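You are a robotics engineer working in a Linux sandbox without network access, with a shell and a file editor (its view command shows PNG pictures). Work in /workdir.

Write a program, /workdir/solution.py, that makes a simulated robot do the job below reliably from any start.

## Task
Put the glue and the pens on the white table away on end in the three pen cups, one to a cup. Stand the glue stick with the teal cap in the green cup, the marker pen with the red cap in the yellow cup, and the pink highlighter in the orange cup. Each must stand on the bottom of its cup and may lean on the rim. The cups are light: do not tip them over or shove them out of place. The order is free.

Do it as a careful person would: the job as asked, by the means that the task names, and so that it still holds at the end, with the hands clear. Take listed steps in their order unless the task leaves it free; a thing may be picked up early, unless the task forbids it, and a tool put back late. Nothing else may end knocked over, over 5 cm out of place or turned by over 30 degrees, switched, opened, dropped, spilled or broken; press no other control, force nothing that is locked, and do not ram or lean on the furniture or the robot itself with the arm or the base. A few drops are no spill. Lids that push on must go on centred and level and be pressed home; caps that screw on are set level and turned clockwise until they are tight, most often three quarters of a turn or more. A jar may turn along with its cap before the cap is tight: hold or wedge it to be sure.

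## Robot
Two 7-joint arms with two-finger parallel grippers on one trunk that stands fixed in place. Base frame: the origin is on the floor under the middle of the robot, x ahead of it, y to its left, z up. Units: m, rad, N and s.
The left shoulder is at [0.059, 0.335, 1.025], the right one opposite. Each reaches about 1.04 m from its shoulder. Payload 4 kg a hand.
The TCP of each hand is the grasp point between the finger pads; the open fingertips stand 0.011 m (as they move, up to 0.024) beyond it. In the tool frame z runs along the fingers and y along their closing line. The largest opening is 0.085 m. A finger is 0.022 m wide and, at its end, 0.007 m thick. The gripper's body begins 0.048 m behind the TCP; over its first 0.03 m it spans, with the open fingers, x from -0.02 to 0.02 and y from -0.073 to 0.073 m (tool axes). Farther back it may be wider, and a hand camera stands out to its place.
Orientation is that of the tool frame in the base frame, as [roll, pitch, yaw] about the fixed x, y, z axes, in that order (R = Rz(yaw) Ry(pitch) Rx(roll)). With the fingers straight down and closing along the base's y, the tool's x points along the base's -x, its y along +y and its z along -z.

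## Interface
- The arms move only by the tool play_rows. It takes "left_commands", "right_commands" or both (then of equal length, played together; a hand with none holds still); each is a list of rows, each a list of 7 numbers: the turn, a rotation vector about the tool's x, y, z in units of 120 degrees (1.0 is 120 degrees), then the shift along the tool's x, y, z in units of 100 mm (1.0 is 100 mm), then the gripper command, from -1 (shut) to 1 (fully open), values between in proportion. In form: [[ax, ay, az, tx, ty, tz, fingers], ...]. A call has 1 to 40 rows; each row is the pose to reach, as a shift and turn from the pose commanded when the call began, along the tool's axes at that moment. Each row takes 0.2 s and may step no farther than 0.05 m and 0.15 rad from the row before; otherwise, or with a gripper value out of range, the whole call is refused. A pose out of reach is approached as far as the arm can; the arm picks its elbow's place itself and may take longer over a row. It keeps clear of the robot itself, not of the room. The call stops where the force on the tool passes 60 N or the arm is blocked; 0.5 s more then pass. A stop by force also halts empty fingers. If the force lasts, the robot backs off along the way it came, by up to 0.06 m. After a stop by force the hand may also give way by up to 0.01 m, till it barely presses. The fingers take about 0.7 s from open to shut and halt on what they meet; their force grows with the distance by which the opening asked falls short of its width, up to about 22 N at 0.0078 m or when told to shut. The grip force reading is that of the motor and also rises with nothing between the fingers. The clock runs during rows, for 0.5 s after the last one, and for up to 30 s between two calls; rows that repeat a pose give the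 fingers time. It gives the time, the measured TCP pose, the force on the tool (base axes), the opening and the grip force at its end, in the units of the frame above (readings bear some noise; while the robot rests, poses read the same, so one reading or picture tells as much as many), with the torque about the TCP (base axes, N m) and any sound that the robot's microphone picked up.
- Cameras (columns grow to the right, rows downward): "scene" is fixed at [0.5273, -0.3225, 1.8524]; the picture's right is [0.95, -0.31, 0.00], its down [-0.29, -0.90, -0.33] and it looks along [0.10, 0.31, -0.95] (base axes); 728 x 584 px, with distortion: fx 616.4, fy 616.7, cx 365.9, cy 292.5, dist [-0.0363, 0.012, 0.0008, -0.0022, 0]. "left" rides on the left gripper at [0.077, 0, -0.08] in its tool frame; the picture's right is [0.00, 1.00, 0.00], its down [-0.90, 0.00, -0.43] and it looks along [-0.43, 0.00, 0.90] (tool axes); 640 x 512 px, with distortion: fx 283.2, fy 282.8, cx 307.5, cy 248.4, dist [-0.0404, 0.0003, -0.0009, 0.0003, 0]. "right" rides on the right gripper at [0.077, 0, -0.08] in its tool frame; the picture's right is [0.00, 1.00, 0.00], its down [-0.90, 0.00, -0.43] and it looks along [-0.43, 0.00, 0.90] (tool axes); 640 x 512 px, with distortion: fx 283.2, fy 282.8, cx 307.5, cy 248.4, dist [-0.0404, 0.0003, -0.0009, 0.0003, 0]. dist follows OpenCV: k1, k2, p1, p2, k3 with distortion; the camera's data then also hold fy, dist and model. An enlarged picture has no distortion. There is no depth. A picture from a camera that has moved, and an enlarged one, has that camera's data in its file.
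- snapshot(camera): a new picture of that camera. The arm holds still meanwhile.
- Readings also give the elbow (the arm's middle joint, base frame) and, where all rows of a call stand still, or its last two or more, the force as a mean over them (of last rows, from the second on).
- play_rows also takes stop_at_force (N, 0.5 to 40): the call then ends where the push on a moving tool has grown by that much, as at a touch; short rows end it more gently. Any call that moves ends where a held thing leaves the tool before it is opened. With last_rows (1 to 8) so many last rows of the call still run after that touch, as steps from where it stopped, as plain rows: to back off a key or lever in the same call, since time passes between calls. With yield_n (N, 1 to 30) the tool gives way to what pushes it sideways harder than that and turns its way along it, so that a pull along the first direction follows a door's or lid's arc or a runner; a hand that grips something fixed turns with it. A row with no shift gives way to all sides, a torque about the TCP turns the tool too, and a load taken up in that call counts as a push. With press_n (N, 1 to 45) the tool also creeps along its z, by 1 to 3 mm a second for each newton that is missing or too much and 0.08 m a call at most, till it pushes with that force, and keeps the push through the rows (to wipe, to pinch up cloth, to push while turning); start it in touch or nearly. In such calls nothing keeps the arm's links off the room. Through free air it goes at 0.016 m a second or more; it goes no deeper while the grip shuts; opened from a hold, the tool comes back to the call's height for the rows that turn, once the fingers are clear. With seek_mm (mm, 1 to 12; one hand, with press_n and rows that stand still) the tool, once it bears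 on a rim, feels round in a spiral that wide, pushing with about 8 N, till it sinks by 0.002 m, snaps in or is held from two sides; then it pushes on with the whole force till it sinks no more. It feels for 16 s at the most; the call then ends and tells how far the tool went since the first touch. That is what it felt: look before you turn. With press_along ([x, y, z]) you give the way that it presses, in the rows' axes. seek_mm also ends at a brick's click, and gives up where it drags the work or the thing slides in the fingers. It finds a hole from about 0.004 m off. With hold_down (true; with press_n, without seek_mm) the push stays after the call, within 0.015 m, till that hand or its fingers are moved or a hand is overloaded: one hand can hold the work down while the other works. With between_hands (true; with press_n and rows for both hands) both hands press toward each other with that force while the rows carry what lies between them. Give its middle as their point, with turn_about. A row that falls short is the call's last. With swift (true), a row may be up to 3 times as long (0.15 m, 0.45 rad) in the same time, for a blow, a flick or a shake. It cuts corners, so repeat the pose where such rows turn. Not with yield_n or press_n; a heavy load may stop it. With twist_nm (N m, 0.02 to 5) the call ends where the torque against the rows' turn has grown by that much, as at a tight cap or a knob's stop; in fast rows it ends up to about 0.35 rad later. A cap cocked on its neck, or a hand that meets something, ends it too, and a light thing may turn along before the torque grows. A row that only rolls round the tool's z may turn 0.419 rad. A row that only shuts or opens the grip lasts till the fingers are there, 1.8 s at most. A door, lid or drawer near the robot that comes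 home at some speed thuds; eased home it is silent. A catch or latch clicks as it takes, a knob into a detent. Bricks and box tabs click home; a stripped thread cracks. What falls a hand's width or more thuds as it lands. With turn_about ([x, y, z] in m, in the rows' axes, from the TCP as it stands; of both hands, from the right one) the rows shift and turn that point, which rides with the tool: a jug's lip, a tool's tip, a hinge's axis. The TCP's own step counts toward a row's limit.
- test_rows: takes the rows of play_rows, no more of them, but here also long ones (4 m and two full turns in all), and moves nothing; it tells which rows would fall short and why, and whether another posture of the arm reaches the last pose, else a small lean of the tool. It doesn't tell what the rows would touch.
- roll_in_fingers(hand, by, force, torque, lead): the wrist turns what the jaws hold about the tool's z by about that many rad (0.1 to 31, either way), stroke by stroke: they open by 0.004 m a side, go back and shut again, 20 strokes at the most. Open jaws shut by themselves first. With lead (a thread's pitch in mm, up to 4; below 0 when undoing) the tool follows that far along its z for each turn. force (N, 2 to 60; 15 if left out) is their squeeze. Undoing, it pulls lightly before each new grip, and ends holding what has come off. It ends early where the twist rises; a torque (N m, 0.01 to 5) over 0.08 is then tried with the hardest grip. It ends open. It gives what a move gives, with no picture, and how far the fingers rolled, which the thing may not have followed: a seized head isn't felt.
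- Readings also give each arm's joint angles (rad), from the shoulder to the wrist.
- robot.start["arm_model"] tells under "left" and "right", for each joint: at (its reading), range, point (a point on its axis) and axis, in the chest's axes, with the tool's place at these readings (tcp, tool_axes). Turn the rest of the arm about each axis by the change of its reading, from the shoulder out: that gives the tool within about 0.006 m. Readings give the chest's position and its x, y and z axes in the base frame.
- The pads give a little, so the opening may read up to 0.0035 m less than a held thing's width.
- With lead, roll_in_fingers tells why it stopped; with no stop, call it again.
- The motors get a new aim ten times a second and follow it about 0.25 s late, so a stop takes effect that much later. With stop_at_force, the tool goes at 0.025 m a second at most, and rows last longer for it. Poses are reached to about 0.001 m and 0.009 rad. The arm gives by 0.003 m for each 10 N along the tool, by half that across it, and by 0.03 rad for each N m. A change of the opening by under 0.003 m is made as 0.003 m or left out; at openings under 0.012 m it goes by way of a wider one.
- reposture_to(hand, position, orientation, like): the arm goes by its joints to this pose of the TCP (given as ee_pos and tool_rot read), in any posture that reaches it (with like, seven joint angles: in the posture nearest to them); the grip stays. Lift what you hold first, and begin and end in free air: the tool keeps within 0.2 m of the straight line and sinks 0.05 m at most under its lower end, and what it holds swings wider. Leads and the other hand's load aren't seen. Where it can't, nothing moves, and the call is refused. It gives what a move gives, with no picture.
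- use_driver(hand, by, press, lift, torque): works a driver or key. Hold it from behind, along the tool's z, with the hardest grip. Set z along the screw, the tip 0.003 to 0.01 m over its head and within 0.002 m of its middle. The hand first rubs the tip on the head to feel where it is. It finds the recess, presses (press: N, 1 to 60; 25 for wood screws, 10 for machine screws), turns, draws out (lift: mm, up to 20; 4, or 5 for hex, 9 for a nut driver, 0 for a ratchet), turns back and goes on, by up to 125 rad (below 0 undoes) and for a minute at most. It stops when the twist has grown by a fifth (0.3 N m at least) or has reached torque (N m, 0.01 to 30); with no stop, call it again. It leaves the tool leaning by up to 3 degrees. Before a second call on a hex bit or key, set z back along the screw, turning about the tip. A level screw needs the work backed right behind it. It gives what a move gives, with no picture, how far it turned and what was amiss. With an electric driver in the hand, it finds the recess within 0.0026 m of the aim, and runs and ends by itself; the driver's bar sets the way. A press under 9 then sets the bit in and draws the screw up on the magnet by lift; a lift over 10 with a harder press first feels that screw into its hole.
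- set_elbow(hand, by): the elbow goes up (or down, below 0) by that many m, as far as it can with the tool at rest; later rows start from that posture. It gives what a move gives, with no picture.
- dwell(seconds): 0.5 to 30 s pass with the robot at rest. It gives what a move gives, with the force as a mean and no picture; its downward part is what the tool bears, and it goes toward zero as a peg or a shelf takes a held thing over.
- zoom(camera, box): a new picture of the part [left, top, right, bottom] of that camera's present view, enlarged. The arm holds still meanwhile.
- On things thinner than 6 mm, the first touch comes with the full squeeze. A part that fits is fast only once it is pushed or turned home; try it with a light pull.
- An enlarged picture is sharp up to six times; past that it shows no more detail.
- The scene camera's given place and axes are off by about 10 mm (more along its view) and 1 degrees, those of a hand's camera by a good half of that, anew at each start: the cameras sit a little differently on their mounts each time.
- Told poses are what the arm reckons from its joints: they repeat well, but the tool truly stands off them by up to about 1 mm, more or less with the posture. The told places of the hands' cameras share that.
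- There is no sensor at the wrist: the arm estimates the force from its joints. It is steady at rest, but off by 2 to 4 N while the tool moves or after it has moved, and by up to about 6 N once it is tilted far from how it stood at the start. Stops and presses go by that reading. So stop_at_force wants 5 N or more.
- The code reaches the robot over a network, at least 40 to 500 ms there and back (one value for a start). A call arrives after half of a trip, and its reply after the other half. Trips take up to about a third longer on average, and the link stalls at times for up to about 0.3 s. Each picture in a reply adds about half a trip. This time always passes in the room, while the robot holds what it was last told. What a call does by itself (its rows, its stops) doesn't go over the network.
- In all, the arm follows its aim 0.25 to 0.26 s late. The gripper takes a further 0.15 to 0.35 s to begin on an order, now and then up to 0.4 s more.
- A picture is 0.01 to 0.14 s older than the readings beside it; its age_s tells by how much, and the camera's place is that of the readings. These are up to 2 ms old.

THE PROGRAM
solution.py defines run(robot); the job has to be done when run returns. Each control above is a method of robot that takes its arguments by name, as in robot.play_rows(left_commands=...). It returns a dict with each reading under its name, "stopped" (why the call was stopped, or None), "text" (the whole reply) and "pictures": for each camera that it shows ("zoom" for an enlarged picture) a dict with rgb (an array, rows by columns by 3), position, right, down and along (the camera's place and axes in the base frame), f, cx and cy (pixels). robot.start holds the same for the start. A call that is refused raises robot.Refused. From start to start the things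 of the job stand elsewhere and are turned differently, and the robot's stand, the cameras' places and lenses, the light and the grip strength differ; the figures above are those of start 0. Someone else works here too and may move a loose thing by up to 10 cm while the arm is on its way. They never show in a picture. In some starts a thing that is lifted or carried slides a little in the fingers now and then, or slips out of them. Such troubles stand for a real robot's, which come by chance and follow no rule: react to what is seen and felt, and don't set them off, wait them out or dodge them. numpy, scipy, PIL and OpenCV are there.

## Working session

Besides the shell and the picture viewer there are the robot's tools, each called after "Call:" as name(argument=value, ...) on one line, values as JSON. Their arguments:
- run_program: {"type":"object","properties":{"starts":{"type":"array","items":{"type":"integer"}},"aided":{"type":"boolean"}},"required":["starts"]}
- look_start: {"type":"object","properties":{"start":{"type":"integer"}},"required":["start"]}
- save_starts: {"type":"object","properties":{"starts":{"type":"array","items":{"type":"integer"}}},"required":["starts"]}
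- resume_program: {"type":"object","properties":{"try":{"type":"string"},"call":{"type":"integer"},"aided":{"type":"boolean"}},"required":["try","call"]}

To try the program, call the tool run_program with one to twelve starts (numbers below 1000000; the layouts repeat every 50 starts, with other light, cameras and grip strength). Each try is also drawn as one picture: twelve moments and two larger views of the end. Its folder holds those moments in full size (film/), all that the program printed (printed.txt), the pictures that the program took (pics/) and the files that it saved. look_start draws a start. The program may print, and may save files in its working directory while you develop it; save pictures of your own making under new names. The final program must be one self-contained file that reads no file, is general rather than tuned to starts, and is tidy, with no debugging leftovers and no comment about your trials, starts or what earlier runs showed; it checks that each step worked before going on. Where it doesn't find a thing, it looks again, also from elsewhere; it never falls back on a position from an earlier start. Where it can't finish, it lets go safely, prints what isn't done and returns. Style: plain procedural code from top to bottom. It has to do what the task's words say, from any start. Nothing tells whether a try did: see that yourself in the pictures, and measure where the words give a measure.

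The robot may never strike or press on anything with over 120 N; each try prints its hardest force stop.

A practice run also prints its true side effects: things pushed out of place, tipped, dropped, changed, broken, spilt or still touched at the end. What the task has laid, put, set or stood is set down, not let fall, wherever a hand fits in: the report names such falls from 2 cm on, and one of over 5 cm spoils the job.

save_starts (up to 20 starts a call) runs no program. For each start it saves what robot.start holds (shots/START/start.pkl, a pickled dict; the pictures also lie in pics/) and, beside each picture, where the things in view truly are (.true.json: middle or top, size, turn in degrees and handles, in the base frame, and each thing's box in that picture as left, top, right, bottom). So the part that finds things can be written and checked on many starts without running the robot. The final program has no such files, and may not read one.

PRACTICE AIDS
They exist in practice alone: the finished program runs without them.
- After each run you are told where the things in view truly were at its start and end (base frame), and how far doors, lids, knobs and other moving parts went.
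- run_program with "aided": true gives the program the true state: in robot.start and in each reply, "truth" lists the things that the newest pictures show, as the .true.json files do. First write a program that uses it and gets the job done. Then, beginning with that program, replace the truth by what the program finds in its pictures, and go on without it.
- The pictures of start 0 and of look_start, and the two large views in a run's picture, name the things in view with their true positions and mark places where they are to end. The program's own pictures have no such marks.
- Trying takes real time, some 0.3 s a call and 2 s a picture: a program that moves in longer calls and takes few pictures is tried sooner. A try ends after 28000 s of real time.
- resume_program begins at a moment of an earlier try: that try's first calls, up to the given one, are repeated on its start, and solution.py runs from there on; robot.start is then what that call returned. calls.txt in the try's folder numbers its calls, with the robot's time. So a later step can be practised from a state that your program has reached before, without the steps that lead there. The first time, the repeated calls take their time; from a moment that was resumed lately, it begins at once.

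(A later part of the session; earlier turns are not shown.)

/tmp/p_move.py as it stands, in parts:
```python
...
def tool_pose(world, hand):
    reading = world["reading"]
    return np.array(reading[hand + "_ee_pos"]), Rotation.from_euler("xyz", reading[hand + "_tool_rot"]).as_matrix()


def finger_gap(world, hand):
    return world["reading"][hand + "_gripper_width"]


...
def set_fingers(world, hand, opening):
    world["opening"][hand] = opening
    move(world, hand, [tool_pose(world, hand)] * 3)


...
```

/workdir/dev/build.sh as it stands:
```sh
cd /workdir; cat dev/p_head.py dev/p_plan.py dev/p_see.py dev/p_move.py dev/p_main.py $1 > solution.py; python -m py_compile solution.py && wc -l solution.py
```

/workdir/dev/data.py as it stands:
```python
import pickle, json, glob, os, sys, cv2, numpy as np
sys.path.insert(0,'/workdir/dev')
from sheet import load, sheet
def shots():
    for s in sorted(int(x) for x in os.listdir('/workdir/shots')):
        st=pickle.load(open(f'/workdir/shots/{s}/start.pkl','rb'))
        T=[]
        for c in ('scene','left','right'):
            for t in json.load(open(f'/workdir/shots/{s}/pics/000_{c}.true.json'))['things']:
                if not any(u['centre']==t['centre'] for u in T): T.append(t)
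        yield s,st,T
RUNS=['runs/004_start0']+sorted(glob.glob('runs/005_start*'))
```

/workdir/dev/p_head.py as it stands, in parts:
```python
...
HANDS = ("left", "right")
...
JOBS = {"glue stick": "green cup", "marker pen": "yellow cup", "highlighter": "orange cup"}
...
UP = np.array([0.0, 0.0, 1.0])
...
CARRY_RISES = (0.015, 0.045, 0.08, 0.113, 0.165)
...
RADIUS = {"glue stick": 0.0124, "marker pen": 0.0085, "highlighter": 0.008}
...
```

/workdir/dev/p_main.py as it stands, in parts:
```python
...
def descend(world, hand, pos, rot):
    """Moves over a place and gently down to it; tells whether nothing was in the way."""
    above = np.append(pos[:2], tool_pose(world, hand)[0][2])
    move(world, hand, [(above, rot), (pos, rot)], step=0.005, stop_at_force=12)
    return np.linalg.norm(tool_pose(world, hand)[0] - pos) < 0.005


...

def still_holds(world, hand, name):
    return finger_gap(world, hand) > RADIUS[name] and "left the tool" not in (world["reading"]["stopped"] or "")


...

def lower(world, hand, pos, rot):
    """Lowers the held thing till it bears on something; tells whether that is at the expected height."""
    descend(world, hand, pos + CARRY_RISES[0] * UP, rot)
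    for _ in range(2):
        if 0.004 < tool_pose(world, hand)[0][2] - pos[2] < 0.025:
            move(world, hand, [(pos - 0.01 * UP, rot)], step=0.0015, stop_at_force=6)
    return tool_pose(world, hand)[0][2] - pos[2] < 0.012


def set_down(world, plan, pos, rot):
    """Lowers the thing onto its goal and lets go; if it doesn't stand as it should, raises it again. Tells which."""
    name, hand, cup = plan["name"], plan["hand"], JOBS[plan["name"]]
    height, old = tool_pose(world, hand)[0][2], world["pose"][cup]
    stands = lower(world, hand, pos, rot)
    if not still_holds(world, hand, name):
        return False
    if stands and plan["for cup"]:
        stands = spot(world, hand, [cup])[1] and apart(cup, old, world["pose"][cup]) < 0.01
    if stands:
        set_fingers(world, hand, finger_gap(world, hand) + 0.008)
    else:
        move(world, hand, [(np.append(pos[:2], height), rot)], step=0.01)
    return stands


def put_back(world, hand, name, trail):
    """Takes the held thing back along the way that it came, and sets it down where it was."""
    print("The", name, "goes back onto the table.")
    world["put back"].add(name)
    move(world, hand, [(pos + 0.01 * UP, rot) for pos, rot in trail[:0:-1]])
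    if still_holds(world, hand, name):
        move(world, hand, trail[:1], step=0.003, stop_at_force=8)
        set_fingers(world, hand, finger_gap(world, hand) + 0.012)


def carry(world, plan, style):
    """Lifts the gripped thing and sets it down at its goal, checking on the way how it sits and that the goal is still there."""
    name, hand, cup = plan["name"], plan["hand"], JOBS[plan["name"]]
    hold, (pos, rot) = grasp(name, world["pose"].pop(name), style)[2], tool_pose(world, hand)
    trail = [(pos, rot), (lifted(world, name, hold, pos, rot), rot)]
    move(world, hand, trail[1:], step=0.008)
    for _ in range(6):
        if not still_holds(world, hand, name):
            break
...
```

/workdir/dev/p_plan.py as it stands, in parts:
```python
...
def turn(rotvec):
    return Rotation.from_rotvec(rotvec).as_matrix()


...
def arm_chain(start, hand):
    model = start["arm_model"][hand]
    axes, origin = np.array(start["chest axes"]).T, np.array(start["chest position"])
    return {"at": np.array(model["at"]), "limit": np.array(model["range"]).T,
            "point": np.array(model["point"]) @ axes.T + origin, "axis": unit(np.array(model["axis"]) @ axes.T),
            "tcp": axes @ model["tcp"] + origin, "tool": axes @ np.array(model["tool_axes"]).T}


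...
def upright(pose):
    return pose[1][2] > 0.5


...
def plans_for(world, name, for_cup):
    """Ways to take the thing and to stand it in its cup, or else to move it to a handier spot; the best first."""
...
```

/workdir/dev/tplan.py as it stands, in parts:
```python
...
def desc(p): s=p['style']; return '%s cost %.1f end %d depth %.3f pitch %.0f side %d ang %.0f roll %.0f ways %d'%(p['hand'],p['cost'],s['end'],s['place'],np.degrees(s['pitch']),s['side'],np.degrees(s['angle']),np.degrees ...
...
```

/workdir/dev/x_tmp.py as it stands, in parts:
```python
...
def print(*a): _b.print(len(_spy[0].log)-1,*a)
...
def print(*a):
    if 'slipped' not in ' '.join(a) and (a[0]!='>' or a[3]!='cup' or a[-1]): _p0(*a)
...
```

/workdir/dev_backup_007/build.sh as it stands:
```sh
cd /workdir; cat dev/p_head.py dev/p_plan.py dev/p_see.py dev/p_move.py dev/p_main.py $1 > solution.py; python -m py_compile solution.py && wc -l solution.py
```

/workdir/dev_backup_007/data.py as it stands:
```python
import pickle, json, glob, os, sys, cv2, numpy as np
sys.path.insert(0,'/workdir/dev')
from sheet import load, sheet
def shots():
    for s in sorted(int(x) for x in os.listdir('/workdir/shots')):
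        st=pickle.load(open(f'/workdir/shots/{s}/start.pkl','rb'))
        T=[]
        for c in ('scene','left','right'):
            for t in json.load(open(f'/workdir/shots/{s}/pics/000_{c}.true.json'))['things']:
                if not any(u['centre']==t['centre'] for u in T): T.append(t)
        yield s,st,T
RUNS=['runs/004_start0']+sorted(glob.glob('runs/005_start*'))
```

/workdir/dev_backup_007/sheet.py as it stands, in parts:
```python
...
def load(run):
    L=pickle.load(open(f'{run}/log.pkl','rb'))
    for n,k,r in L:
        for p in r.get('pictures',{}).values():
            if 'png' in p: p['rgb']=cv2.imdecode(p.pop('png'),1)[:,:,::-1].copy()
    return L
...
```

Call:
run_program(starts=[6,10,13,14,15,17,18,19], aided=true)

```text
start 6: the program ran to its end; ended at 236 s after 101 calls; force stops 0; side effects: none; picture: runs/012_start6/film.png
truly, at the start (base frame, m): glue stick middle [0.857, 0.211, 0.818], turned -169.0 degrees; pen cup middle [0.756, 0.379, 0.815], turned -73.0 degrees; marker pen middle [0.705, 0.017, 0.779], turned -126.0 degrees; pen cup middle [0.833, 0.126, 0.815], turned -75.0 degrees; highlighter middle [0.8, -0.441, 0.778], turned 18.0 degrees; pen cup middle [0.765, -0.243, 0.815], turned -35.0 degrees
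truly, at the end (base frame, m): glue stick middle [0.755, 0.378, 0.822], turned -150.0 degrees; pen cup middle [0.756, 0.379, 0.815], turned -73.0 degrees; marker pen middle [0.831, 0.127, 0.842], turned 4.0 degrees; pen cup middle [0.833, 0.126, 0.815], turned -75.0 degrees; highlighter middle [0.763, -0.244, 0.835], turned 73.0 degrees; pen cup middle [0.765, -0.243, 0.815], turned -35.0 degrees
truly, parts that move: second filament printer home button slides from 0 (shut) to 3 (open) mm: -0 at the start, -0 to -0 on the way, -0 at the end; second filament printer heat button slides from 0 (shut) to 3 (open) mm: -0 at the start, -0 to -0 on the way, -0 at the end; second filament printer feed button slides from 0 (shut) to 3 (open) mm: -0 at the start, -0 to -0 on the way, -0 at the end; second filament printer print button slides from 0 (shut) to 3 (open) mm: -0 at the start, -0 to -0 on the way, -0 at the end; second filament printer stop button slides from 0 (shut) to 3 (open) mm: -0 at the start, -0 to -0 on the way, -0 at the end; second filament printer first levelling wheel turns from -90 (shut) to 90 (open) degrees: 0 at the start, 0 to 0 on the way, 0 at the end; second filament printer file button slides from 0 (shut) to 3 (open) mm: -0 at the start, -0 to -0 on the way, -0 at the end; second filament printer second levelling wheel turns from -90 (shut) to 90 (open) degrees: 0 at the start, 0 to 0 on the way, 0 at the end
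18 > glue left cup 3.1 e-1 p60 s1 a0 r0 d6 
45 > mark right cup 2.2 e-1 p35 s1 a0 r0 d22 
49 The marker pen is not where it was.
56 > mark right cup 2.1 e-1 p45 s1 a0 r0 d24 
80 > high right cup 1.6 e1 p45 s1 a0 r0 d19 
101 The glue stick stands in the green cup.
101 The marker pen stands in the yellow cup.
101 The highlighter stands in the orange cup.

start 10: the program ran to its end; ended at 289 s after 96 calls; force stops 0; side effects: none; picture: runs/012_start10/film.png
truly, at the start (base frame, m): glue stick middle [0.736, 0.429, 0.818], turned -114.0 degrees; pen cup middle [0.73, 0.343, 0.815], turned -17.0 degrees; marker pen middle [0.652, 0.031, 0.779], turned 52.0 degrees; pen cup middle [0.784, -0.029, 0.815], turned -65.0 degrees; highlighter middle [0.709, -0.27, 0.778], turned -136.0 degrees; pen cup middle [0.687, -0.154, 0.815], turned -164.0 degrees
truly, at the end (base frame, m): glue stick middle [0.73, 0.343, 0.822], turned -112.0 degrees; pen cup middle [0.73, 0.343, 0.815], turned -17.0 degrees; marker pen middle [0.783, -0.026, 0.842], turned -34.0 degrees; pen cup middle [0.784, -0.029, 0.815], turned -65.0 degrees; highlighter middle [0.686, -0.156, 0.835], turned 70.0 degrees; pen cup middle [0.687, -0.154, 0.815], turned -164.0 degrees; laser printer test page button middle [0.909, -0.415, 1.035], slid to -0.0 (shut 0.0, open 0.003); laser printer toner door middle [0.856, -0.246, 0.905], turned to -0.0 degrees (shut 0.0, open 88.0)
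truly, parts that move: laser printer test page button slides from 0 (shut) to 3 (open) mm: -0 at the start, -0 to -0 on the way, -0 at the end; laser printer toner door turns from 0 (shut) to 88 (open) degrees: -0 at the start, -0 to -0 on the way, -0 at the end; second filament printer home button slides from 0 (shut) to 3 (open) mm: -0 at the start, -0 to -0 on the way, -0 at the end; second filament printer heat button slides from 0 (shut) to 3 (open) mm: -0 at the start, -0 to -0 on the way, -0 at the end; second filament printer feed button slides from 0 (shut) to 3 (open) mm: -0 at the start, -0 to -0 on the way, -0 at the end; second filament printer print button slides from 0 (shut) to 3 (open) mm: -0 at the start, -0 to -0 on the way, -0 at the end; second filament printer stop button slides from 0 (shut) to 3 (open) mm: -0 at the start, -0 to -0 on the way, -0 at the end; second filament printer file button slides from 0 (shut) to 3 (open) mm: -0 at the start, -0 to -0 on the way, -0 at the end
18 > glue left cup 1.1 e-1 p80 s-1 a40 r0 d13 
42 > mark left cup 1.8 e1 p45 s1 a0 r0 d24 
55 The marker pen goes back onto the table.
76 > high right cup 1.7 e-1 p45 s1 a0 r0 d19 
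96 The glue stick stands in the green cup.
96 The marker pen stands in the yellow cup.
96 The highlighter stands in the orange cup.

start 13: the program ran to its end; ended at 257 s after 107 calls; force stops 0; side effects: none; picture: runs/012_start13/film.png
truly, at the start (base frame, m): glue stick middle [0.607, 0.45, 0.818], turned 64.0 degrees; pen cup middle [0.72, 0.491, 0.815], turned 87.0 degrees; marker pen middle [0.661, 0.022, 0.779], turned -19.0 degrees; pen cup middle [0.742, -0.093, 0.815], turned 122.0 degrees; highlighter middle [0.651, -0.218, 0.778], turned 27.0 degrees; pen cup middle [0.71, -0.306, 0.815], turned -85.0 degrees
truly, at the end (base frame, m): glue stick middle [0.72, 0.49, 0.822], turned 66.0 degrees; pen cup middle [0.72, 0.491, 0.815], turned 87.0 degrees; marker pen middle [0.742, -0.091, 0.842], turned -50.0 degrees; pen cup middle [0.742, -0.093, 0.815], turned 122.0 degrees; highlighter middle [0.708, -0.307, 0.835], turned 60.0 degrees; pen cup middle [0.71, -0.306, 0.815], turned -85.0 degrees; laser printer test page button middle [0.909, -0.415, 1.035], slid to -0.0 (shut 0.0, open 0.003); laser printer toner door middle [0.856, -0.246, 0.905], turned to -0.0 degrees (shut 0.0, open 88.0)
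truly, parts that move: laser printer test page button slides from 0 (shut) to 3 (open) mm: -0 at the start, -0 to -0 on the way, -0 at the end; laser printer toner door turns from 0 (shut) to 88 (open) degrees: -0 at the start, -0 to -0 on the way, -0 at the end; second filament printer home button slides from 0 (shut) to 3 (open) mm: -0 at the start, -0 to -0 on the way, -0 at the end; second filament printer heat button slides from 0 (shut) to 3 (open) mm: -0 at the start, -0 to -0 on the way, -0 at the end; second filament printer feed button slides from 0 (shut) to 3 (open) mm: -0 at the start, -0 to -0 on the way, -0 at the end; second filament printer print button slides from 0 (shut) to 3 (open) mm: -0 at the start, -0 to -0 on the way, -0 at the end; second filament printer stop button slides from 0 (shut) to 3 (open) mm: -0 at the start, -0 to -0 on the way, -0 at the end; second filament printer file button slides from 0 (shut) to 3 (open) mm: -0 at the start, -0 to -0 on the way, -0 at the end
18 > glue left cup 1.1 e-1 p80 s-1 a40 r0 d13 
42 > mark right cup 1.7 e1 p45 s1 a0 r0 d24 
57 The marker pen slipped out of the fingers.
74 > high right cup 2.4 e1 p35 s1 a0 r0 d17 
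78 The highlighter is not where it was.
84 > high right cup 8.7 e1 p55 s1 a-10 r0 d22 
107 The glue stick stands in the green cup.
107 The marker pen stands in the yellow cup.
107 The highlighter stands in the orange cup.

start 14: the program ran to its end; ended at 245 s after 96 calls; force stops 0; side effects: none; picture: runs/012_start14/film.png
truly, at the start (base frame, m): glue stick middle [0.659, 0.327, 0.818], turned 47.0 degrees; pen cup middle [0.711, 0.514, 0.815], turned -135.0 degrees; marker pen middle [0.672, 0.018, 0.779], turned 77.0 degrees; pen cup middle [0.797, -0.072, 0.815], turned 13.0 degrees; highlighter middle [0.656, -0.388, 0.778], turned -66.0 degrees; pen cup middle [0.773, -0.398, 0.815], turned -28.0 degrees
truly, at the end (base frame, m): glue stick middle [0.712, 0.518, 0.822], turned 53.0 degrees; pen cup middle [0.71, 0.517, 0.815], turned -136.0 degrees; marker pen middle [0.794, -0.071, 0.841], turned -23.0 degrees; pen cup middle [0.797, -0.072, 0.815], turned 13.0 degrees; highlighter middle [0.772, -0.399, 0.835], turned 50.0 degrees; pen cup middle [0.773, -0.398, 0.815], turned -28.0 degrees
truly, parts that move: second filament printer home button slides from 0 (shut) to 3 (open) mm: -0 at the start, -0 to -0 on the way, -0 at the end; second filament printer heat button slides from 0 (shut) to 3 (open) mm: -0 at the start, -0 to -0 on the way, -0 at the end; second filament printer feed button slides from 0 (shut) to 3 (open) mm: -0 at the start, -0 to -0 on the way, -0 at the end; second filament printer print button slides from 0 (shut) to 3 (open) mm: -0 at the start, -0 to -0 on the way, -0 at the end; second filament printer stop button slides from 0 (shut) to 3 (open) mm: -0 at the start, -0 to -0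 on the way, -0 at the end; second filament printer first levelling wheel turns from -90 (shut) to 90 (open) degrees: 0 at the start, 0 to 0 on the way, 0 at the end; second filament printer second levelling wheel turns from -90 (shut) to 90 (open) degrees: 0 at the start, 0 to 0 on the way, 0 at the end; second filament printer file button slides from 0 (shut) to 3 (open) mm: -0 at the start, -0 to -0 on the way, -0 at the end
18 > glue left cup 0.6 e-1 p80 s-1 a0 r0 d13 
41 > mark left cup 1.8 e-1 p45 s1 a0 r0 d24 
45 The marker pen is not where it was.
51 > mark right cup 1.9 e1 p45 s1 a0 r0 d24 
73 > high right cup 2.0 e1 p45 s1 a0 r0 d19 
96 The glue stick stands in the green cup.
96 The marker pen stands in the yellow cup.
96 The highlighter stands in the orange cup.

start 15: the program ran to its end; ended at 224 s after 93 calls; force stops 0; side effects: none; picture: runs/012_start15/film.png
truly, at the start (base frame, m): glue stick middle [0.807, 0.056, 0.818], turned -81.0 degrees; pen cup middle [0.76, 0.273, 0.815], turned 15.0 degrees; marker pen middle [0.725, -0.069, 0.779], turned 70.0 degrees; pen cup middle [0.843, -0.086, 0.815], turned 47.0 degrees; highlighter middle [0.763, -0.38, 0.778], turned -25.0 degrees; pen cup middle [0.784, -0.22, 0.815], turned 26.0 degrees
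truly, at the end (base frame, m): glue stick middle [0.762, 0.285, 0.822], turned -3.0 degrees; pen cup middle [0.755, 0.28, 0.815], turned 18.0 degrees; marker pen middle [0.849, -0.09, 0.842], turned 154.0 degrees; pen cup middle [0.842, -0.086, 0.815], turned 47.0 degrees; highlighter middle [0.784, -0.219, 0.835], turned -58.0 degrees; pen cup middle [0.784, -0.22, 0.815], turned 26.0 degrees
truly, parts that move: second filament printer home button slides from 0 (shut) to 3 (open) mm: -0 at the start, -0 to -0 on the way, -0 at the end; second filament printer heat button slides from 0 (shut) to 3 (open) mm: -0 at the start, -0 to -0 on the way, -0 at the end; second filament printer feed button slides from 0 (shut) to 3 (open) mm: -0 at the start, -0 to -0 on the way, -0 at the end; second filament printer first levelling wheel turns from -90 (shut) to 90 (open) degrees: 0 at the start, 0 to 0 on the way, 0 at the end; second filament printer print button slides from 0 (shut) to 3 (open) mm: -0 at the start, -0 to -0 on the way, -0 at the end; second filament printer stop button slides from 0 (shut) to 3 (open) mm: -0 at the start, -0 to -0 on the way, -0 at the end; second filament printer file button slides from 0 (shut) to 3 (open) mm: -0 at the start, -0 to -0 on the way, -0 at the end; laser printer toner door turns from 0 (shut) to 88 (open) degrees: -0 at the start, -0 to -0 on the way, -0 at the end
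18 > glue left cup 1.5 e-1 p60 s-1 a320 r0 d6 
32 The glue stick slipped out of the fingers.
46 > mark right cup 3.7 e1 p25 s1 a0 r0 d20 
71 > high right cup 2.1 e1 p45 s1 a0 r0 d19 
93 The glue stick stands in the green cup.
93 The marker pen stands in the yellow cup.
93 The highlighter stands in the orange cup.

start 17: the program ran to its end; ended at 216 s after 82 calls; force stops 0; side effects: none; picture: runs/012_start17/film.png
truly, at the start (base frame, m): glue stick middle [0.839, 0.264, 0.818], turned -89.0 degrees; pen cup middle [0.72, 0.127, 0.815], turned 161.0 degrees; marker pen middle [0.713, -0.087, 0.779], turned 102.0 degrees; pen cup middle [0.809, -0.086, 0.815], turned 29.0 degrees; highlighter middle [0.82, -0.353, 0.778], turned 54.0 degrees; pen cup middle [0.666, -0.228, 0.815], turned 39.0 degrees
truly, at the end (base frame, m): glue stick middle [0.721, 0.126, 0.822], turned -90.0 degrees; pen cup middle [0.72, 0.127, 0.815], turned 161.0 degrees; marker pen middle [0.806, -0.086, 0.842], turned 33.0 degrees; pen cup middle [0.809, -0.086, 0.815], turned 29.0 degrees; highlighter middle [0.666, -0.227, 0.835], turned 74.0 degrees; pen cup middle [0.666, -0.228, 0.815], turned 39.0 degrees
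truly, parts that move: second filament printer home button slides from 0 (shut) to 3 (open) mm: -0 at the start, -0 to -0 on the way, -0 at the end; second filament printer heat button slides from 0 (shut) to 3 (open) mm: -0 at the start, -0 to -0 on the way, -0 at the end; second filament printer feed button slides from 0 (shut) to 3 (open) mm: -0 at the start, -0 to -0 on the way, -0 at the end; second filament printer first levelling wheel turns from -90 (shut) to 90 (open) degrees: 0 at the start, 0 to 0 on the way, 0 at the end; second filament printer print button slides from 0 (shut) to 3 (open) mm: -0 at the start, -0 to -0 on the way, -0 at the end; second filament printer stop button slides from 0 (shut) to 3 (open) mm: -0 at the start, -0 to -0 on the way, -0 at the end; second filament printer second levelling wheel turns from -90 (shut) to 90 (open) degrees: 0 at the start, 0 to 0 on the way, 0 at the end; second filament printer file button slides from 0 (shut) to 3 (open) mm: -0 at the start, -0 to -0 on the way, -0 at the end
18 > glue left cup 1.8 e-1 p60 s1 a20 r0 d6 
40 > mark left cup 2.2 e-1 p35 s1 a0 r0 d22 
62 > high right cup 1.5 e1 p45 s1 a0 r0 d19 
82 The glue stick stands in the green cup.
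82 The marker pen stands in the yellow cup.
82 The highlighter stands in the orange cup.

start 18: the program ran to its end; ended at 260 s after 88 calls; force stops 0; side effects: none; picture: runs/012_start18/film.png
truly, at the start (base frame, m): glue stick middle [0.814, 0.357, 0.818], turned -20.0 degrees; pen cup middle [0.684, 0.554, 0.815], turned 17.0 degrees; marker pen middle [0.706, 0.062, 0.779], turned -94.0 degrees; pen cup middle [0.714, 0.199, 0.815], turned -76.0 degrees; highlighter middle [0.801, -0.31, 0.778], turned 58.0 degrees; pen cup middle [0.676, -0.128, 0.815], turned -113.0 degrees
truly, at the end (base frame, m): glue stick middle [0.685, 0.554, 0.822], turned -18.0 degrees; pen cup middle [0.684, 0.554, 0.815], turned 17.0 degrees; marker pen middle [0.715, 0.2, 0.842], turned -150.0 degrees; pen cup middle [0.714, 0.199, 0.815], turned -76.0 degrees; highlighter middle [0.676, -0.128, 0.835], turned 86.0 degrees; pen cup middle [0.676, -0.128, 0.815], turned -113.0 degrees
truly, parts that move: second filament printer home button slides from 0 (shut) to 3 (open) mm: -0 at the start, -0 to -0 on the way, -0 at the end; second filament printer heat button slides from 0 (shut) to 3 (open) mm: -0 at the start, -0 to -0 on the way, -0 at the end; second filament printer feed button slides from 0 (shut) to 3 (open) mm: -0 at the start, -0 to -0 on the way, -0 at the end; second filament printer print button slides from 0 (shut) to 3 (open) mm: -0 at the start, -0 to -0 on the way, -0 at the end; second filament printer stop button slides from 0 (shut) to 3 (open) mm: -0 at the start, -0 to -0 on the way, -0 at the end; second filament printer file button slides from 0 (shut) to 3 (open) mm: -0 at the start, -0 to -0 on the way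, -0 at the end; second filament printer second levelling wheel turns from -90 (shut) to 90 (open) degrees: 0 at the start, 0 to 0 on the way, 0 at the end; second filament printer first levelling wheel turns from -90 (shut) to 90 (open) degrees: 0 at the start, 0 to 0 on the way, 0 at the end
18 > glue left cup 1.3 e-1 p70 s1 a340 r0 d9 
43 > mark right cup 4.7 e-1 p25 s1 a0 r0 d20 
67 > high right cup 1.5 e1 p45 s1 a0 r0 d19 
88 The glue stick stands in the green cup.
88 The marker pen stands in the yellow cup.
88 The highlighter stands in the orange cup.

start 19: the program ran to its end; ended at 294 s after 117 calls; force stops 0; side effects: none; picture: runs/012_start19/film.png
truly, at the start (base frame, m): glue stick middle [0.825, 0.121, 0.818], turned -65.0 degrees; pen cup middle [0.769, 0.392, 0.815], turned -75.0 degrees; marker pen middle [0.703, -0.013, 0.779], turned -66.0 degrees; pen cup middle [0.801, -0.044, 0.815], turned 134.0 degrees; highlighter middle [0.685, -0.199, 0.778], turned -102.0 degrees; pen cup middle [0.782, -0.266, 0.815], turned -144.0 degrees
truly, at the end (base frame, m): glue stick middle [0.769, 0.392, 0.822], turned -61.0 degrees; pen cup middle [0.769, 0.392, 0.815], turned -75.0 degrees; marker pen middle [0.814, -0.043, 0.84], turned -178.0 degrees; pen cup middle [0.803, -0.043, 0.815], turned 134.0 degrees; highlighter middle [0.781, -0.266, 0.835], turned -49.0 degrees; pen cup middle [0.782, -0.266, 0.815], turned -144.0 degrees
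truly, parts that move: second filament printer home button slides from 0 (shut) to 3 (open) mm: -0 at the start, -0 to -0 on the way, -0 at the end; second filament printer heat button slides from 0 (shut) to 3 (open) mm: -0 at the start, -0 to -0 on the way, -0 at the end; second filament printer feed button slides from 0 (shut) to 3 (open) mm: -0 at the start, -0 to -0 on the way, -0 at the end; second filament printer print button slides from 0 (shut) to 3 (open) mm: -0 at the start, -0 to -0 on the way, -0 at the end; second filament printer stop button slides from 0 (shut) to 3 (open) mm: -0 at the start, -0 to -0 on the way, -0 at the end; second filament printer first levelling wheel turns from -90 (shut) to 90 (open) degrees: 0 at the start, 0 to 0 on the way, 0 at the end; second filament printer second levelling wheel turns from -90 (shut) to 90 (open) degrees: 0 at the start, 0 to 0 on the way, 0 at the end; second filament printer file button slides from 0 (shut) to 3 (open) mm: -0 at the start, -0 to -0 on the way, -0 at the end
18 > glue left cup 1.5 e-1 p60 s1 a320 r0 d6 
33 The glue stick slipped out of the fingers.
40 > glue left cup 1.2 e-1 p70 s-1 a40 r0 d9 
64 > mark left cup 2.2 e1 p45 s1 a0 r0 d24 
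78 The marker pen slipped out of the fingers.
97 > high right cup 2.2 e-1 p45 s1 a0 r0 d19 
117 The glue stick stands in the green cup.
117 The marker pen stands in the yellow cup.
117 The highlighter stands in the orange cup.
```

```bash
cd /workdir && for a in "10 49 60" "13 49 59" "15 25 33" "19 25 34" "19 71 79"; do set -- $a; echo == $1; python dev/trace.py runs/012_start$1 $2 $3 | grep -v "test_r\|obs" | cut -c1-260; done
```

```text
== 10
49 play_r left t165 [ 0.619 -0.01   0.812] w0.0168 g35 F[ 0. -0. -0.] 
50 snapsh left glue[0.73, 0.343, 0.822]/-112.0/0 mark[0.652, 0.031, 0.794]/52.0/0 high[0.709, -0.27, 0.778]/-136.0/0
51 snapsh scene glue[0.73, 0.343, 0.822]/-112.0/0 mark[0.652, 0.031, 0.794]/52.0/0 high[0.709, -0.27, 0.778]/-136.0/0
      hold [0.072 0.    0.097] seen (array([0.072, 0.   , 0.098]), array([0.707, 0.   , 0.707]))
53 play_r left t175 [ 0.773 -0.015  1.003] w0.0168 g36 F[-1.  0. -0.] 
54 snapsh left glue[0.73, 0.343, 0.822]/-112.0/0 mark[0.783, -0.025, 0.855]/-47.0/91 high[0.709, -0.27, 0.778]/-136.0/0
55 zoom left
      hold [0.072 0.    0.097] seen None
56 play_r left t177 [ 0.773 -0.014  1.005] w0.0000 g24 F[-2.  0.  0.] stopped in row 1 (left hand): the held thing left the tool; the commanded pose is now the measured one
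57 play_r left t179 [ 0.698 -0.014  1.119] w0.0853 g0 F[-1.  2. -1.] 
58 repost left t192 [0.5  0.36 1.12] w0.0853 g0 F[-0.  0.  0.] 
59 snapsh scene glue[0.73, 0.343, 0.822]/-112.0/0 mark[0.783, -0.026, 0.842]/-34.0/90 high[0.709, -0.27, 0.778]/-136.0/0
60 zoom scene
== 13
49 play_r right t143 [0.612 0.04  0.797] w0.0168 g25 F[0. 1. 0.] 
50 play_r right t144 [0.612 0.041 0.812] w0.0168 g25 F[ 1.  1. -0.] 
51 snapsh right glue[0.72, 0.49, 0.822]/66.0/0 mark[0.661, 0.022, 0.795]/-19.0/0 high[0.651, -0.218, 0.778]/27.0/0
52 zoom right
53 snapsh scene glue[0.72, 0.49, 0.822]/66.0/0 mark[0.661, 0.022, 0.794]/-19.0/0 high[0.651, -0.218, 0.778]/27.0/0
      hold [ 0.072 -0.     0.097] seen (array([ 0.072, -0.   ,  0.097]), array([ 0.709, -0.   ,  0.705]))
55 play_r right t152 [ 0.729 -0.082  1.002] w0.0168 g25 F[-0.  1.  0.] 
56 snapsh right glue[0.72, 0.49, 0.822]/66.0/0 mark[0.741, -0.093, 0.949]/-145.0/90 high[0.651, -0.218, 0.778]/27.0/0
      hold [ 0.072 -0.     0.097] seen (array([ 0.074, -0.   ,  0.098]), array([ 0.712, -0.   ,  0.702]))
57 play_r right t155 [ 0.729 -0.08   0.955] w0.0000 g15 F[-0.  1.  0.] stopped in row 11 (right hand): the held thing left the tool; the commanded pose is now the measured one
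      lower [ 0.    -0.     0.062] False
58 play_r right t157 [ 0.729 -0.08   1.065] w0.0000 g14 F[-2.  3. -1.] 
59 play_r right t159 [ 0.685 -0.088  1.12 ] w0.0848 g0 F[-1.  2. -0.] 
== 15
25 play_r left t89 [0.801 0.061 0.876] w0.0248 g22 F[-2. -1.  1.] 
26 play_r left t90 [0.801 0.061 0.891] w0.0248 g22 F[-3. -1. -1.] 
27 snapsh left glue[0.807, 0.056, 0.834]/-81.0/0 mark[0.725, -0.069, 0.779]/70.0/0 high[0.763, -0.38, 0.778]/-25.0/0
28 snapsh scene glue[0.807, 0.056, 0.834]/-81.0/0 mark[0.725, -0.069, 0.779]/70.0/0 high[0.763, -0.38, 0.778]/-25.0/0
      hold [-0.046 -0.     0.096] seen (array([-0.049, -0.   ,  0.091]), array([-0.555,  0.   ,  0.832]))
30 play_r left t97 [0.753 0.279 0.987] w0.0244 g22 F[-0.  1.  0.] 
31 snapsh left glue[0.761, 0.272, 0.917]/-85.0/3 mark[0.725, -0.069, 0.779]/70.0/0 high[0.763, -0.38, 0.778]/-25.0/0
      hold [-0.049 -0.     0.091] seen (array([-0.051, -0.   ,  0.097]), array([-0.546,  0.   ,  0.838]))
32 play_r left t100 [0.753 0.28  0.951] w0.0000 g17 F[-1.  0.  0.] stopped in row 9 (left hand): the held thing left the tool; the commanded pose is now the measured one
      lower [0.    0.    0.074] False
33 play_r left t102 [0.752 0.28  1.062] w0.0000 g18 F[-2. -0. -0.] 
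== 19
25 zoom left
26 play_r left t96 [0.82  0.124 0.876] w0.0605 g0 F[ 0. -1.  0.] 
27 play_r left t97 [0.82  0.124 0.876] w0.0245 g45 F[ 0. -1.  0.] 
28 play_r left t98 [0.82  0.124 0.891] w0.0245 g45 F[ 1. -0. -1.] 
29 snapsh left glue[0.825, 0.121, 0.833]/-65.0/1 mark[0.703, -0.013, 0.779]/-66.0/0 high[0.685, -0.199, 0.778]/-102.0/0
30 zoom left
31 snapsh scene glue[0.825, 0.121, 0.833]/-65.0/1 mark[0.703, -0.013, 0.779]/-66.0/0 high[0.685, -0.199, 0.778]/-102.0/0
      hold [0.046 0.    0.096] seen (array([0.046, 0.   , 0.096]), array([ 0.495, -0.   ,  0.869]))
33 play_r left t104 [0.77  0.311 0.917] w0.0000 g37 F[-1.  0. -1.] stopped in row 13 (left hand): the held thing left the tool; the commanded pose is now the measured one
34 play_r left t106 [0.77  0.312 1.026] w0.0000 g36 F[ 1. -1. -1.] 
== 19
71 play_r left t188 [0.683 0.036 0.812] w0.0168 g45 F[ 1. -0. -2.] 
72 snapsh left glue[0.769, 0.392, 0.822]/-61.0/0 mark[0.703, -0.013, 0.795]/-67.0/0 high[0.685, -0.199, 0.778]/-102.0/0
73 snapsh scene glue[0.769, 0.392, 0.822]/-61.0/0 mark[0.703, -0.013, 0.794]/-67.0/0 high[0.685, -0.199, 0.778]/-102.0/0
      hold [ 0.072 -0.     0.097] seen (array([ 0.073, -0.   ,  0.098]), array([ 0.711, -0.   ,  0.703]))
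75 play_r left t197 [ 0.784 -0.045  1.002] w0.0168 g46 F[-2. -0. -2.] 
76 snapsh left glue[0.769, 0.392, 0.822]/-61.0/0 mark[0.803, -0.042, 0.948]/7.0/93 high[0.685, -0.199, 0.778]/-102.0/0
      hold [ 0.072 -0.     0.097] seen (array([ 0.067, -0.   ,  0.103]), array([ 0.659, -0.   ,  0.752]))
77 play_r left t202 [ 0.784 -0.046  0.916] w0.0000 g30 F[-2. -0. -1.] stopped in row 19 (left hand): the held thing left the tool; the commanded pose is now the measured one
78 play_r left t206 [ 0.784 -0.046  0.886] w0.0000 g30 F[-2. -1. -0.] 
      lower [-0.    0.   -0.01] True
79 play_r left t208 [ 0.784 -0.045  0.996] w0.0000 g30 F[-2. -1. -1.] 
```

```bash
cd /workdir && python - <<'E'
s=open('dev/p_main.py').read()
s=s.replace('''def lower(world, hand, pos, rot):
    """Lowers the held thing till it bears on something; tells whether that is at the expected height."""
    descend(world, hand, pos + CARRY_RISES[0] * UP, rot)
    for _ in range(2):
        if 0.004 < tool_pose(world, hand)[0][2] - pos[2] < 0.025:
''','''def lower(world, hand, pos, rot):
    """Lowers the held thing till it bears on something; tells whether that is at the expected height."""
    descend(world, hand, pos + CARRY_RISES[0] * UP, rot)
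    for _ in range(2):
        if still_holds(world, hand) and 0.004 < tool_pose(world, hand)[0][2] - pos[2] < 0.025:
''')
s=s.replace('''def still_holds(world, hand, name):
    return finger_gap(world, hand) > RADIUS[name] and''','''def still_holds(world, hand):
    return finger_gap(world, hand) > RADIUS[world["held"]] and''')
s=s.replace("still_holds(world, hand, name)","still_holds(world, hand)")
a=s.index('def put_back('); b=s.index('def carry(')
s=s[:a]+'''def put_back(world, hand, trail):
    """Takes the held thing back along the way that it came, and sets it down where it was; tells whether it stayed in the grip."""
    move(world, hand, [(pos + 0.01 * UP, rot) for pos, rot in trail[:0:-1]])
    if not still_holds(world, hand):
        return False
    move(world, hand, trail[:1], step=0.003, stop_at_force=8)
    set_fingers(world, hand, finger_gap(world, hand) + 0.012)
    return True


'''+s[b:]
s=s.replace('''    if still_holds(world, hand):
        put_back(world, hand, name, trail)
    else:
''','''    if still_holds(world, hand) and put_back(world, hand, trail):
        print("The", name, "could not be set down at its goal and is back on the table.")
        world["put back"].add(name)
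    else:
''')
s=s.replace('''    name, hand, cup = plan["name"], plan["hand"], JOBS[plan["name"]]
    height, old =''','''    hand, cup = plan["hand"], JOBS[plan["name"]]
    height, old =''')
open('dev/p_main.py','w').write(s)
E
cat > dev/x_capdown.py <<'E'

_gs=grip_styles
def grip_styles(name, pose, for_cup):
    r=_gs(name,pose,for_cup)
    return [(s,c-2) for s,c in r if s['end']>0] if name=='glue stick' and for_cup and not upright(pose) else r
_move=move; _once=[0]
def move(world, hand, path, step=0.03, **guard):
    import sys
    if sys._getframe(1).f_code.co_name=='carry' and len(path)==16 and not _once[0] and world['held']=='glue stick':
        _once[0]=1; pos,rot=tool_pose(world,hand); t=turn(np.array([0.7,0,0]))
        _move(world,hand,[(pos+[0,0.02,0],t@rot)]); world['opening'][hand]=0.05; _move(world,hand,[tool_pose(world,hand)]*6)
        world['reading']=dict(world['reading']); world['reading']['stopped']='left the tool'
        return False
    return _move(world,hand,path,step,**guard)
E
cat dev/x_log.py dev/x_capdown.py > dev/x_tmp.py; sh dev/build.sh dev/x_tmp.py
```

```text
1056 solution.py
```

Call:
run_program(starts=[59,67,69], aided=true)

```text
start 59: the program ran to its end; ended at 512 s after 171 calls; force stops 0; side effects: none; picture: runs/013_start59/film.png
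truly, at the start (base frame, m): glue stick middle [0.707, 0.079, 0.818], turned 172.0 degrees; pen cup middle [0.796, 0.528, 0.815], turned -154.0 degrees; marker pen middle [0.681, 0.007, 0.779], turned 158.0 degrees; pen cup middle [0.82, -0.01, 0.815], turned 3.0 degrees; highlighter middle [0.814, -0.293, 0.778], turned -55.0 degrees; pen cup middle [0.672, -0.218, 0.815], turned -148.0 degrees
truly, at the end (base frame, m): glue stick middle [0.796, 0.532, 0.822], turned 158.0 degrees; pen cup middle [0.796, 0.528, 0.815], turned -154.0 degrees; marker pen middle [0.818, -0.01, 0.842], turned 83.0 degrees; pen cup middle [0.82, -0.01, 0.815], turned 3.0 degrees; highlighter middle [0.671, -0.219, 0.835], turned 86.0 degrees; pen cup middle [0.672, -0.218, 0.815], turned -148.0 degrees
truly, parts that move: second filament printer home button slides from 0 (shut) to 3 (open) mm: -0 at the start, -0 to -0 on the way, -0 at the end; second filament printer heat button slides from 0 (shut) to 3 (open) mm: -0 at the start, -0 to -0 on the way, -0 at the end; second filament printer feed button slides from 0 (shut) to 3 (open) mm: -0 at the start, -0 to -0 on the way, -0 at the end; second filament printer print button slides from 0 (shut) to 3 (open) mm: -0 at the start, -0 to -0 on the way, -0 at the end; second filament printer stop button slides from 0 (shut) to 3 (open) mm: -0 at the start, -0 to -0 on the way, -0 at the end; second filament printer first levelling wheel turns from -90 (shut) to 90 (open) degrees: 0 at the start, 0 to 0 on the way, 0 at the end; second filament printer second levelling wheel turns from -90 (shut) to 90 (open) degrees: 0 at the start, 0 to 0 on the way, 0 at the end; second filament printer file button slides from 0 (shut)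 to 3 (open) mm: -0 at the start, -0 to -0 on the way, -0 at the end
18 > glue left cup 0.9 e-1 p70 s-1 a20 r0 d9 
31 The glue stick slipped out of the fingers.
38 > glue left cup 1.2 e1 p45 s1 a0 r0 d1 
72 > mark right cup 2.1 e-1 p45 s1 a0 r0 d24 
123 > high right cup 3.3 e1 p25 s1 a0 r0 d15 
171 The glue stick has NOT been put into the green cup.
171 The marker pen stands in the yellow cup.
171 The highlighter stands in the orange cup.

start 67: the program ran to its end; ended at 1152 s after 535 calls; force stops 0; side effects: none; picture: runs/013_start67/film.png
truly, at the start (base frame, m): glue stick middle [0.839, 0.264, 0.818], turned -89.0 degrees; pen cup middle [0.72, 0.127, 0.815], turned 161.0 degrees; marker pen middle [0.713, -0.087, 0.779], turned 102.0 degrees; pen cup middle [0.809, -0.086, 0.815], turned 29.0 degrees; highlighter middle [0.82, -0.353, 0.778], turned 54.0 degrees; pen cup middle [0.666, -0.228, 0.815], turned 39.0 degrees
truly, at the end (base frame, m): glue stick middle [0.729, 0.35, 0.782], turned 121.0 degrees; pen cup middle [0.72, 0.127, 0.815], turned 161.0 degrees; marker pen middle [0.806, -0.086, 0.842], turned -4.0 degrees; pen cup middle [0.809, -0.086, 0.815], turned 29.0 degrees; highlighter middle [0.663, -0.23, 0.835], turned 74.0 degrees; pen cup middle [0.666, -0.228, 0.815], turned 39.0 degrees
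truly, parts that move: second filament printer home button slides from 0 (shut) to 3 (open) mm: -0 at the start, -0 to -0 on the way, -0 at the end; second filament printer heat button slides from 0 (shut) to 3 (open) mm: -0 at the start, -0 to -0 on the way, -0 at the end; second filament printer feed button slides from 0 (shut) to 3 (open) mm: -0 at the start, -0 to -0 on the way, -0 at the end; second filament printer print button slides from 0 (shut) to 3 (open) mm: -0 at the start, -0 to -0 on the way, -0 at the end; second filament printer stop button slides from 0 (shut) to 3 (open) mm: -0 at the start, -0 to -0 on the way, -0 at the end; second filament printer second levelling wheel turns from -90 (shut) to 90 (open) degrees: 0 at the start, 0 to 0 on the way, 0 at the end; second filament printer file button slides from 0 (shut) to 3 (open) mm: -0 at the start, -0 to -0 on the way, -0 at the end; second filament printer head slides from 0 (shut) to 235 (open) mm: 0 at the start, 0 to 0 on the way, 0 at the end
18 > glue left cup 1.7 e-1 p60 s1 a20 r0 d6 
30 The glue stick slipped out of the fingers.
37 > mark left cup 2.2 e-1 p35 s1 a0 r0 d22 
59 > high right cup 1.6 e1 p45 s1 a0 r0 d19 
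81 > glue left RELAY 12.7 e-1 p35 s1 a-12 r0 d69 
105 > glue left RELAY 13.6 e-1 p10 s1 a0 r0 d38 
127 > glue left RELAY 17.8 e-1 p20 s1 a0 r0 d38 
150 > glue left RELAY 21.6 e-1 p50 s1 a0 r0 d38 
172 > glue left RELAY 25.8 e-1 p20 s1 a0 r0 d54 
195 > glue left RELAY 29.7 e-1 p35 s1 a0 r0 d38 
217 > glue left RELAY 33.8 e-1 p50 s1 a0 r0 d54 
256 The glue stick could not be set down at its goal and is back on the table.
263 > glue left RELAY 38.1 e-1 p10 s1 a0 r0 d54 
286 > glue left RELAY 41.8 e-1 p35 s1 a0 r0 d54 
309 > glue left RELAY 47.6 e-1 p10 s1 a0 r0 d38 
332 > glue left RELAY 50.2 e-1 p10 s1 a0 r0 d23 
355 > glue left RELAY 55.6 e-1 p20 s1 a0 r0 d38 
378 > glue left RELAY 58.3 e-1 p20 s1 a0 r0 d23 
402 > glue left RELAY 63.6 e-1 p50 s1 a0 r0 d38 
424 > glue left RELAY 67.6 e-1 p35 s1 a0 r0 d38 
446 > glue left RELAY 71.8 e-1 p20 s1 a0 r0 d54 
469 > glue left RELAY 75.8 e-1 p10 s1 a0 r0 d54 
491 > glue left RELAY 78.9 e-1 p35 s1 a0 r0 d23 
514 > glue right RELAY 83.1 e-1 p50 s1 a0 r0 d23 
535 The glue stick has NOT been put into the green cup.
535 The marker pen stands in the yellow cup.
535 The highlighter stands in the orange cup.

start 69: the program ran to its end; ended at 365 s after 139 calls; force stops 0; side effects: none; picture: runs/013_start69/film.png
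truly, at the start (base frame, m): glue stick middle [0.825, 0.121, 0.818], turned -65.0 degrees; pen cup middle [0.769, 0.392, 0.815], turned -75.0 degrees; marker pen middle [0.703, -0.013, 0.779], turned -66.0 degrees; pen cup middle [0.801, -0.044, 0.815], turned 134.0 degrees; highlighter middle [0.685, -0.199, 0.778], turned -102.0 degrees; pen cup middle [0.782, -0.266, 0.815], turned -144.0 degrees
truly, at the end (base frame, m): glue stick middle [0.771, 0.396, 0.822], turned 70.0 degrees; pen cup middle [0.769, 0.392, 0.815], turned -75.0 degrees; marker pen middle [0.8, -0.042, 0.842], turned 3.0 degrees; pen cup middle [0.801, -0.044, 0.815], turned 134.0 degrees; highlighter middle [0.781, -0.266, 0.835], turned -50.0 degrees; pen cup middle [0.782, -0.266, 0.815], turned -144.0 degrees
truly, parts that move: second filament printer home button slides from 0 (shut) to 3 (open) mm: -0 at the start, -0 to -0 on the way, -0 at the end; second filament printer heat button slides from 0 (shut) to 3 (open) mm: -0 at the start, -0 to -0 on the way, -0 at the end; second filament printer feed button slides from 0 (shut) to 3 (open) mm: -0 at the start, -0 to -0 on the way, -0 at the end; second filament printer print button slides from 0 (shut) to 3 (open) mm: -0 at the start, -0 to -0 on the way, -0 at the end; second filament printer stop button slides from 0 (shut) to 3 (open) mm: -0 at the start, -0 to -0 on the way, -0 at the end; second filament printer first levelling wheel turns from -90 (shut) to 90 (open) degrees: 0 at the start, 0 to 0 on the way, 0 at the end; second filament printer second levelling wheel turns from -90 (shut) to 90 (open) degrees: 0 at the start, 0 to 0 on the way, 0 at the end; second filament printer file button slides from 0 (shut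) to 3 (open) mm: -0 at the start, -0 to -0 on the way, -0 at the end
18 > glue left cup 1.5 e-1 p60 s-1 a320 r0 d6 
31 The glue stick slipped out of the fingers.
38 > glue left cup 5.5 e1 p55 s1 a0 r0 d4 
72 > mark left cup 2.1 e1 p45 s1 a0 r0 d24 
107 > high right cup 2.2 e-1 p45 s1 a0 r0 d19 
139 The glue stick stands in the green cup.
139 The marker pen stands in the yellow cup.
139 The highlighter stands in the orange cup.
```

```bash
cd /workdir && sh dev/build.sh && cat > dev/t67.py <<'E'
from tplan import *
run='runs/013_start67'; L=load(run); N=pickle.load(open(run+'/notes.pkl','rb')); S=[d for j,w,d in N if w=='survey'][0]
for call in (80,104,126,149):
    pose=[d for j,w,d in N if w=='observe' and j<=call][-1]['pose']
    world={'arm':{h:arm_chain(L[0][2],h) for h in HANDS},'pose':pose,'edge':S['edge'],'done':{'marker pen','highlighter'}}
    P=plans_for(world,'glue stick',True)
    print(call,pose['glue stick'],len(P),desc(P[0]) if P else None,{p['style']['end'] for p in P})
E
python dev/t67.py; python dev/trace.py runs/013_start67 226 258 | grep -v "test_r\|obs" | cut -c1-150
```

```text
1004 solution.py
80 (array([0.81, 0.27, 0.78]), array([-0.34, -0.94, -0.  ])) 6 left cost 16.7 end 1 depth 0.004 pitch 55 side 1 ang 40 roll 0 ways 12 {1, -1}
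104 (array([0.76, 0.3 , 0.78]), array([-0.87, -0.5 ,  0.  ])) 18 left cost 1.6 end -1 depth 0.001 pitch 45 side 1 ang 0 roll 0 ways 12 {-1}
126 (array([0.76, 0.29, 0.78]), array([-1.  , -0.01,  0.  ])) 18 left cost 2.0 end -1 depth 0.001 pitch 45 side 1 ang 0 roll 0 ways 5 {-1}
149 (array([0.76, 0.3 , 0.78]), array([-0.87,  0.49,  0.  ])) 12 left cost 1.5 end -1 depth 0.001 pitch 45 side 1 ang 0 roll 0 ways 10 {-1}
226 snapsh scene glue[0.758, 0.299, 0.797]/29.0/90 mark[0.806, -0.086, 0.842]/-4.0/90 high[0.663, -0.23, 0.835]/74.0/90
      hold [0.025 0.    0.05 ] seen (array([0.034, 0.   , 0.039]), array([ 0.861, -0.   ,  0.508]))
228 play_r left t530 [0.758 0.3   0.815] w0.0247 g34 F[ 0. -1. -1.] 
229 snapsh left glue[0.758, 0.301, 0.8]/111.0/71 mark[0.806, -0.086, 0.842]/-4.0/90 high[0.663, -0.23, 0.835]/74.0/90
      hold [0.034 0.    0.039] seen (array([0.035, 0.   , 0.039]), array([ 0.872, -0.   ,  0.49 ]))
230 play_r left t531 [0.757 0.301 0.814] w0.0247 g34 F[ 0. -1. -0.] 
231 play_r left t533 [0.758 0.3   0.811] w0.0247 g34 F[ 0. -1. -1.] stopped in row 6 (left hand): the force on the tool changed by as much as was aske
232 play_r left t535 [0.757 0.3   0.812] w0.0247 g34 F[-0. -2.  0.] stopped in row 5 (left hand): the force on the tool changed by as much as was aske
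      lower [-0.    -0.     0.013] False
233 play_r left t536 [0.757 0.301 0.815] w0.0247 g35 F[ 0.  0. -1.] 
234 snapsh left glue[0.757, 0.302, 0.8]/111.0/71 mark[0.806, -0.086, 0.842]/-4.0/90 high[0.663, -0.23, 0.835]/74.0/90
      hold [0.034 0.    0.039] seen (array([0.034, 0.   , 0.039]), array([ 0.866, -0.   ,  0.499]))
235 play_r left t538 [0.757 0.3   0.813] w0.0247 g34 F[ 1. -0. -2.] 
236 play_r left t540 [0.757 0.301 0.812] w0.0247 g34 F[ 1. -1.  0.] stopped in row 6 (left hand): the force on the tool changed by as much as was aske
237 play_r left t541 [0.757 0.301 0.811] w0.0247 g34 F[ 1. -1.  0.] stopped in row 5 (left hand): the force on the tool changed by as much as was aske
      lower [-0.     0.     0.013] False
238 play_r left t542 [0.758 0.3   0.815] w0.0247 g34 F[-0. -0. -2.] 
239 snapsh left glue[0.757, 0.3, 0.8]/112.0/70 mark[0.806, -0.086, 0.842]/-4.0/90 high[0.663, -0.23, 0.835]/74.0/90
      hold [0.034 0.    0.039] seen (array([0.034, 0.   , 0.039]), array([ 0.865, -0.   ,  0.502]))
240 play_r left t544 [0.757 0.301 0.814] w0.0247 g34 F[ 1. -0. -1.] 
241 play_r left t546 [0.758 0.301 0.811] w0.0247 g34 F[ 1. -0. -0.] stopped in row 6 (left hand): the force on the tool changed by as much as was aske
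242 play_r left t548 [0.756 0.301 0.811] w0.0247 g34 F[ 1. -1. -0.] stopped in row 6 (left hand): the force on the tool changed by as much as was aske
      lower [-0.001  0.     0.012] False
243 play_r left t549 [0.757 0.301 0.814] w0.0247 g34 F[ 2. -2. -2.] 
244 snapsh left glue[0.757, 0.302, 0.8]/111.0/71 mark[0.806, -0.086, 0.842]/-4.0/90 high[0.663, -0.23, 0.835]/74.0/90
      hold [0.034 0.    0.039] seen (array([0.034, 0.   , 0.039]), array([ 0.861, -0.   ,  0.509]))
245 play_r left t550 [0.758 0.3   0.815] w0.0247 g33 F[ 1. -1. -1.] 
246 play_r left t553 [0.758 0.3   0.811] w0.0247 g34 F[ 0. -0. -0.] stopped in row 7 (left hand): the force on the tool changed by as much as was aske
247 play_r left t554 [0.757 0.3   0.811] w0.0247 g34 F[ 1. -1. -1.] stopped in row 5 (left hand): the force on the tool changed by as much as was aske
      lower [ 0.    -0.001  0.013] False
248 play_r left t555 [0.757 0.301 0.814] w0.0247 g34 F[ 1. -0. -2.] 
249 snapsh left glue[0.757, 0.301, 0.8]/112.0/71 mark[0.806, -0.086, 0.842]/-4.0/90 high[0.663, -0.23, 0.835]/74.0/90
      hold [0.034 0.    0.039] seen (array([0.035, 0.   , 0.039]), array([ 0.868, -0.   ,  0.497]))
250 play_r left t557 [0.758 0.3   0.814] w0.0247 g34 F[ 1. -0. -1.] 
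251 play_r left t559 [0.758 0.301 0.811] w0.0247 g33 F[ 2. -0.  1.] stopped in row 6 (left hand): the force on the tool changed by as much as was aske
252 play_r left t561 [0.757 0.3   0.812] w0.0247 g34 F[ 1. -0.  1.] stopped in row 5 (left hand): the force on the tool changed by as much as was aske
      lower [-0.    -0.     0.013] False
253 play_r left t562 [0.757 0.3   0.813] w0.0247 g34 F[ 1. -1. -2.] 
254 play_r left t566 [0.756 0.304 0.822] w0.0247 g34 F[ 1. -1. -0.] 
255 play_r left t568 [0.756 0.303 0.796] w0.0247 g34 F[-1.  0.  1.] 
256 play_r left t570 [0.756 0.303 0.796] w0.0365 g0 F[-0. -2. -1.] 
257 play_r left t572 [0.756 0.303 0.959] w0.0365 g0 F[-0. -0. -1.] 
258 play_r left t574 [0.749 0.303 1.121] w0.0851 g0 F[ 0. -1. -3.] 
```

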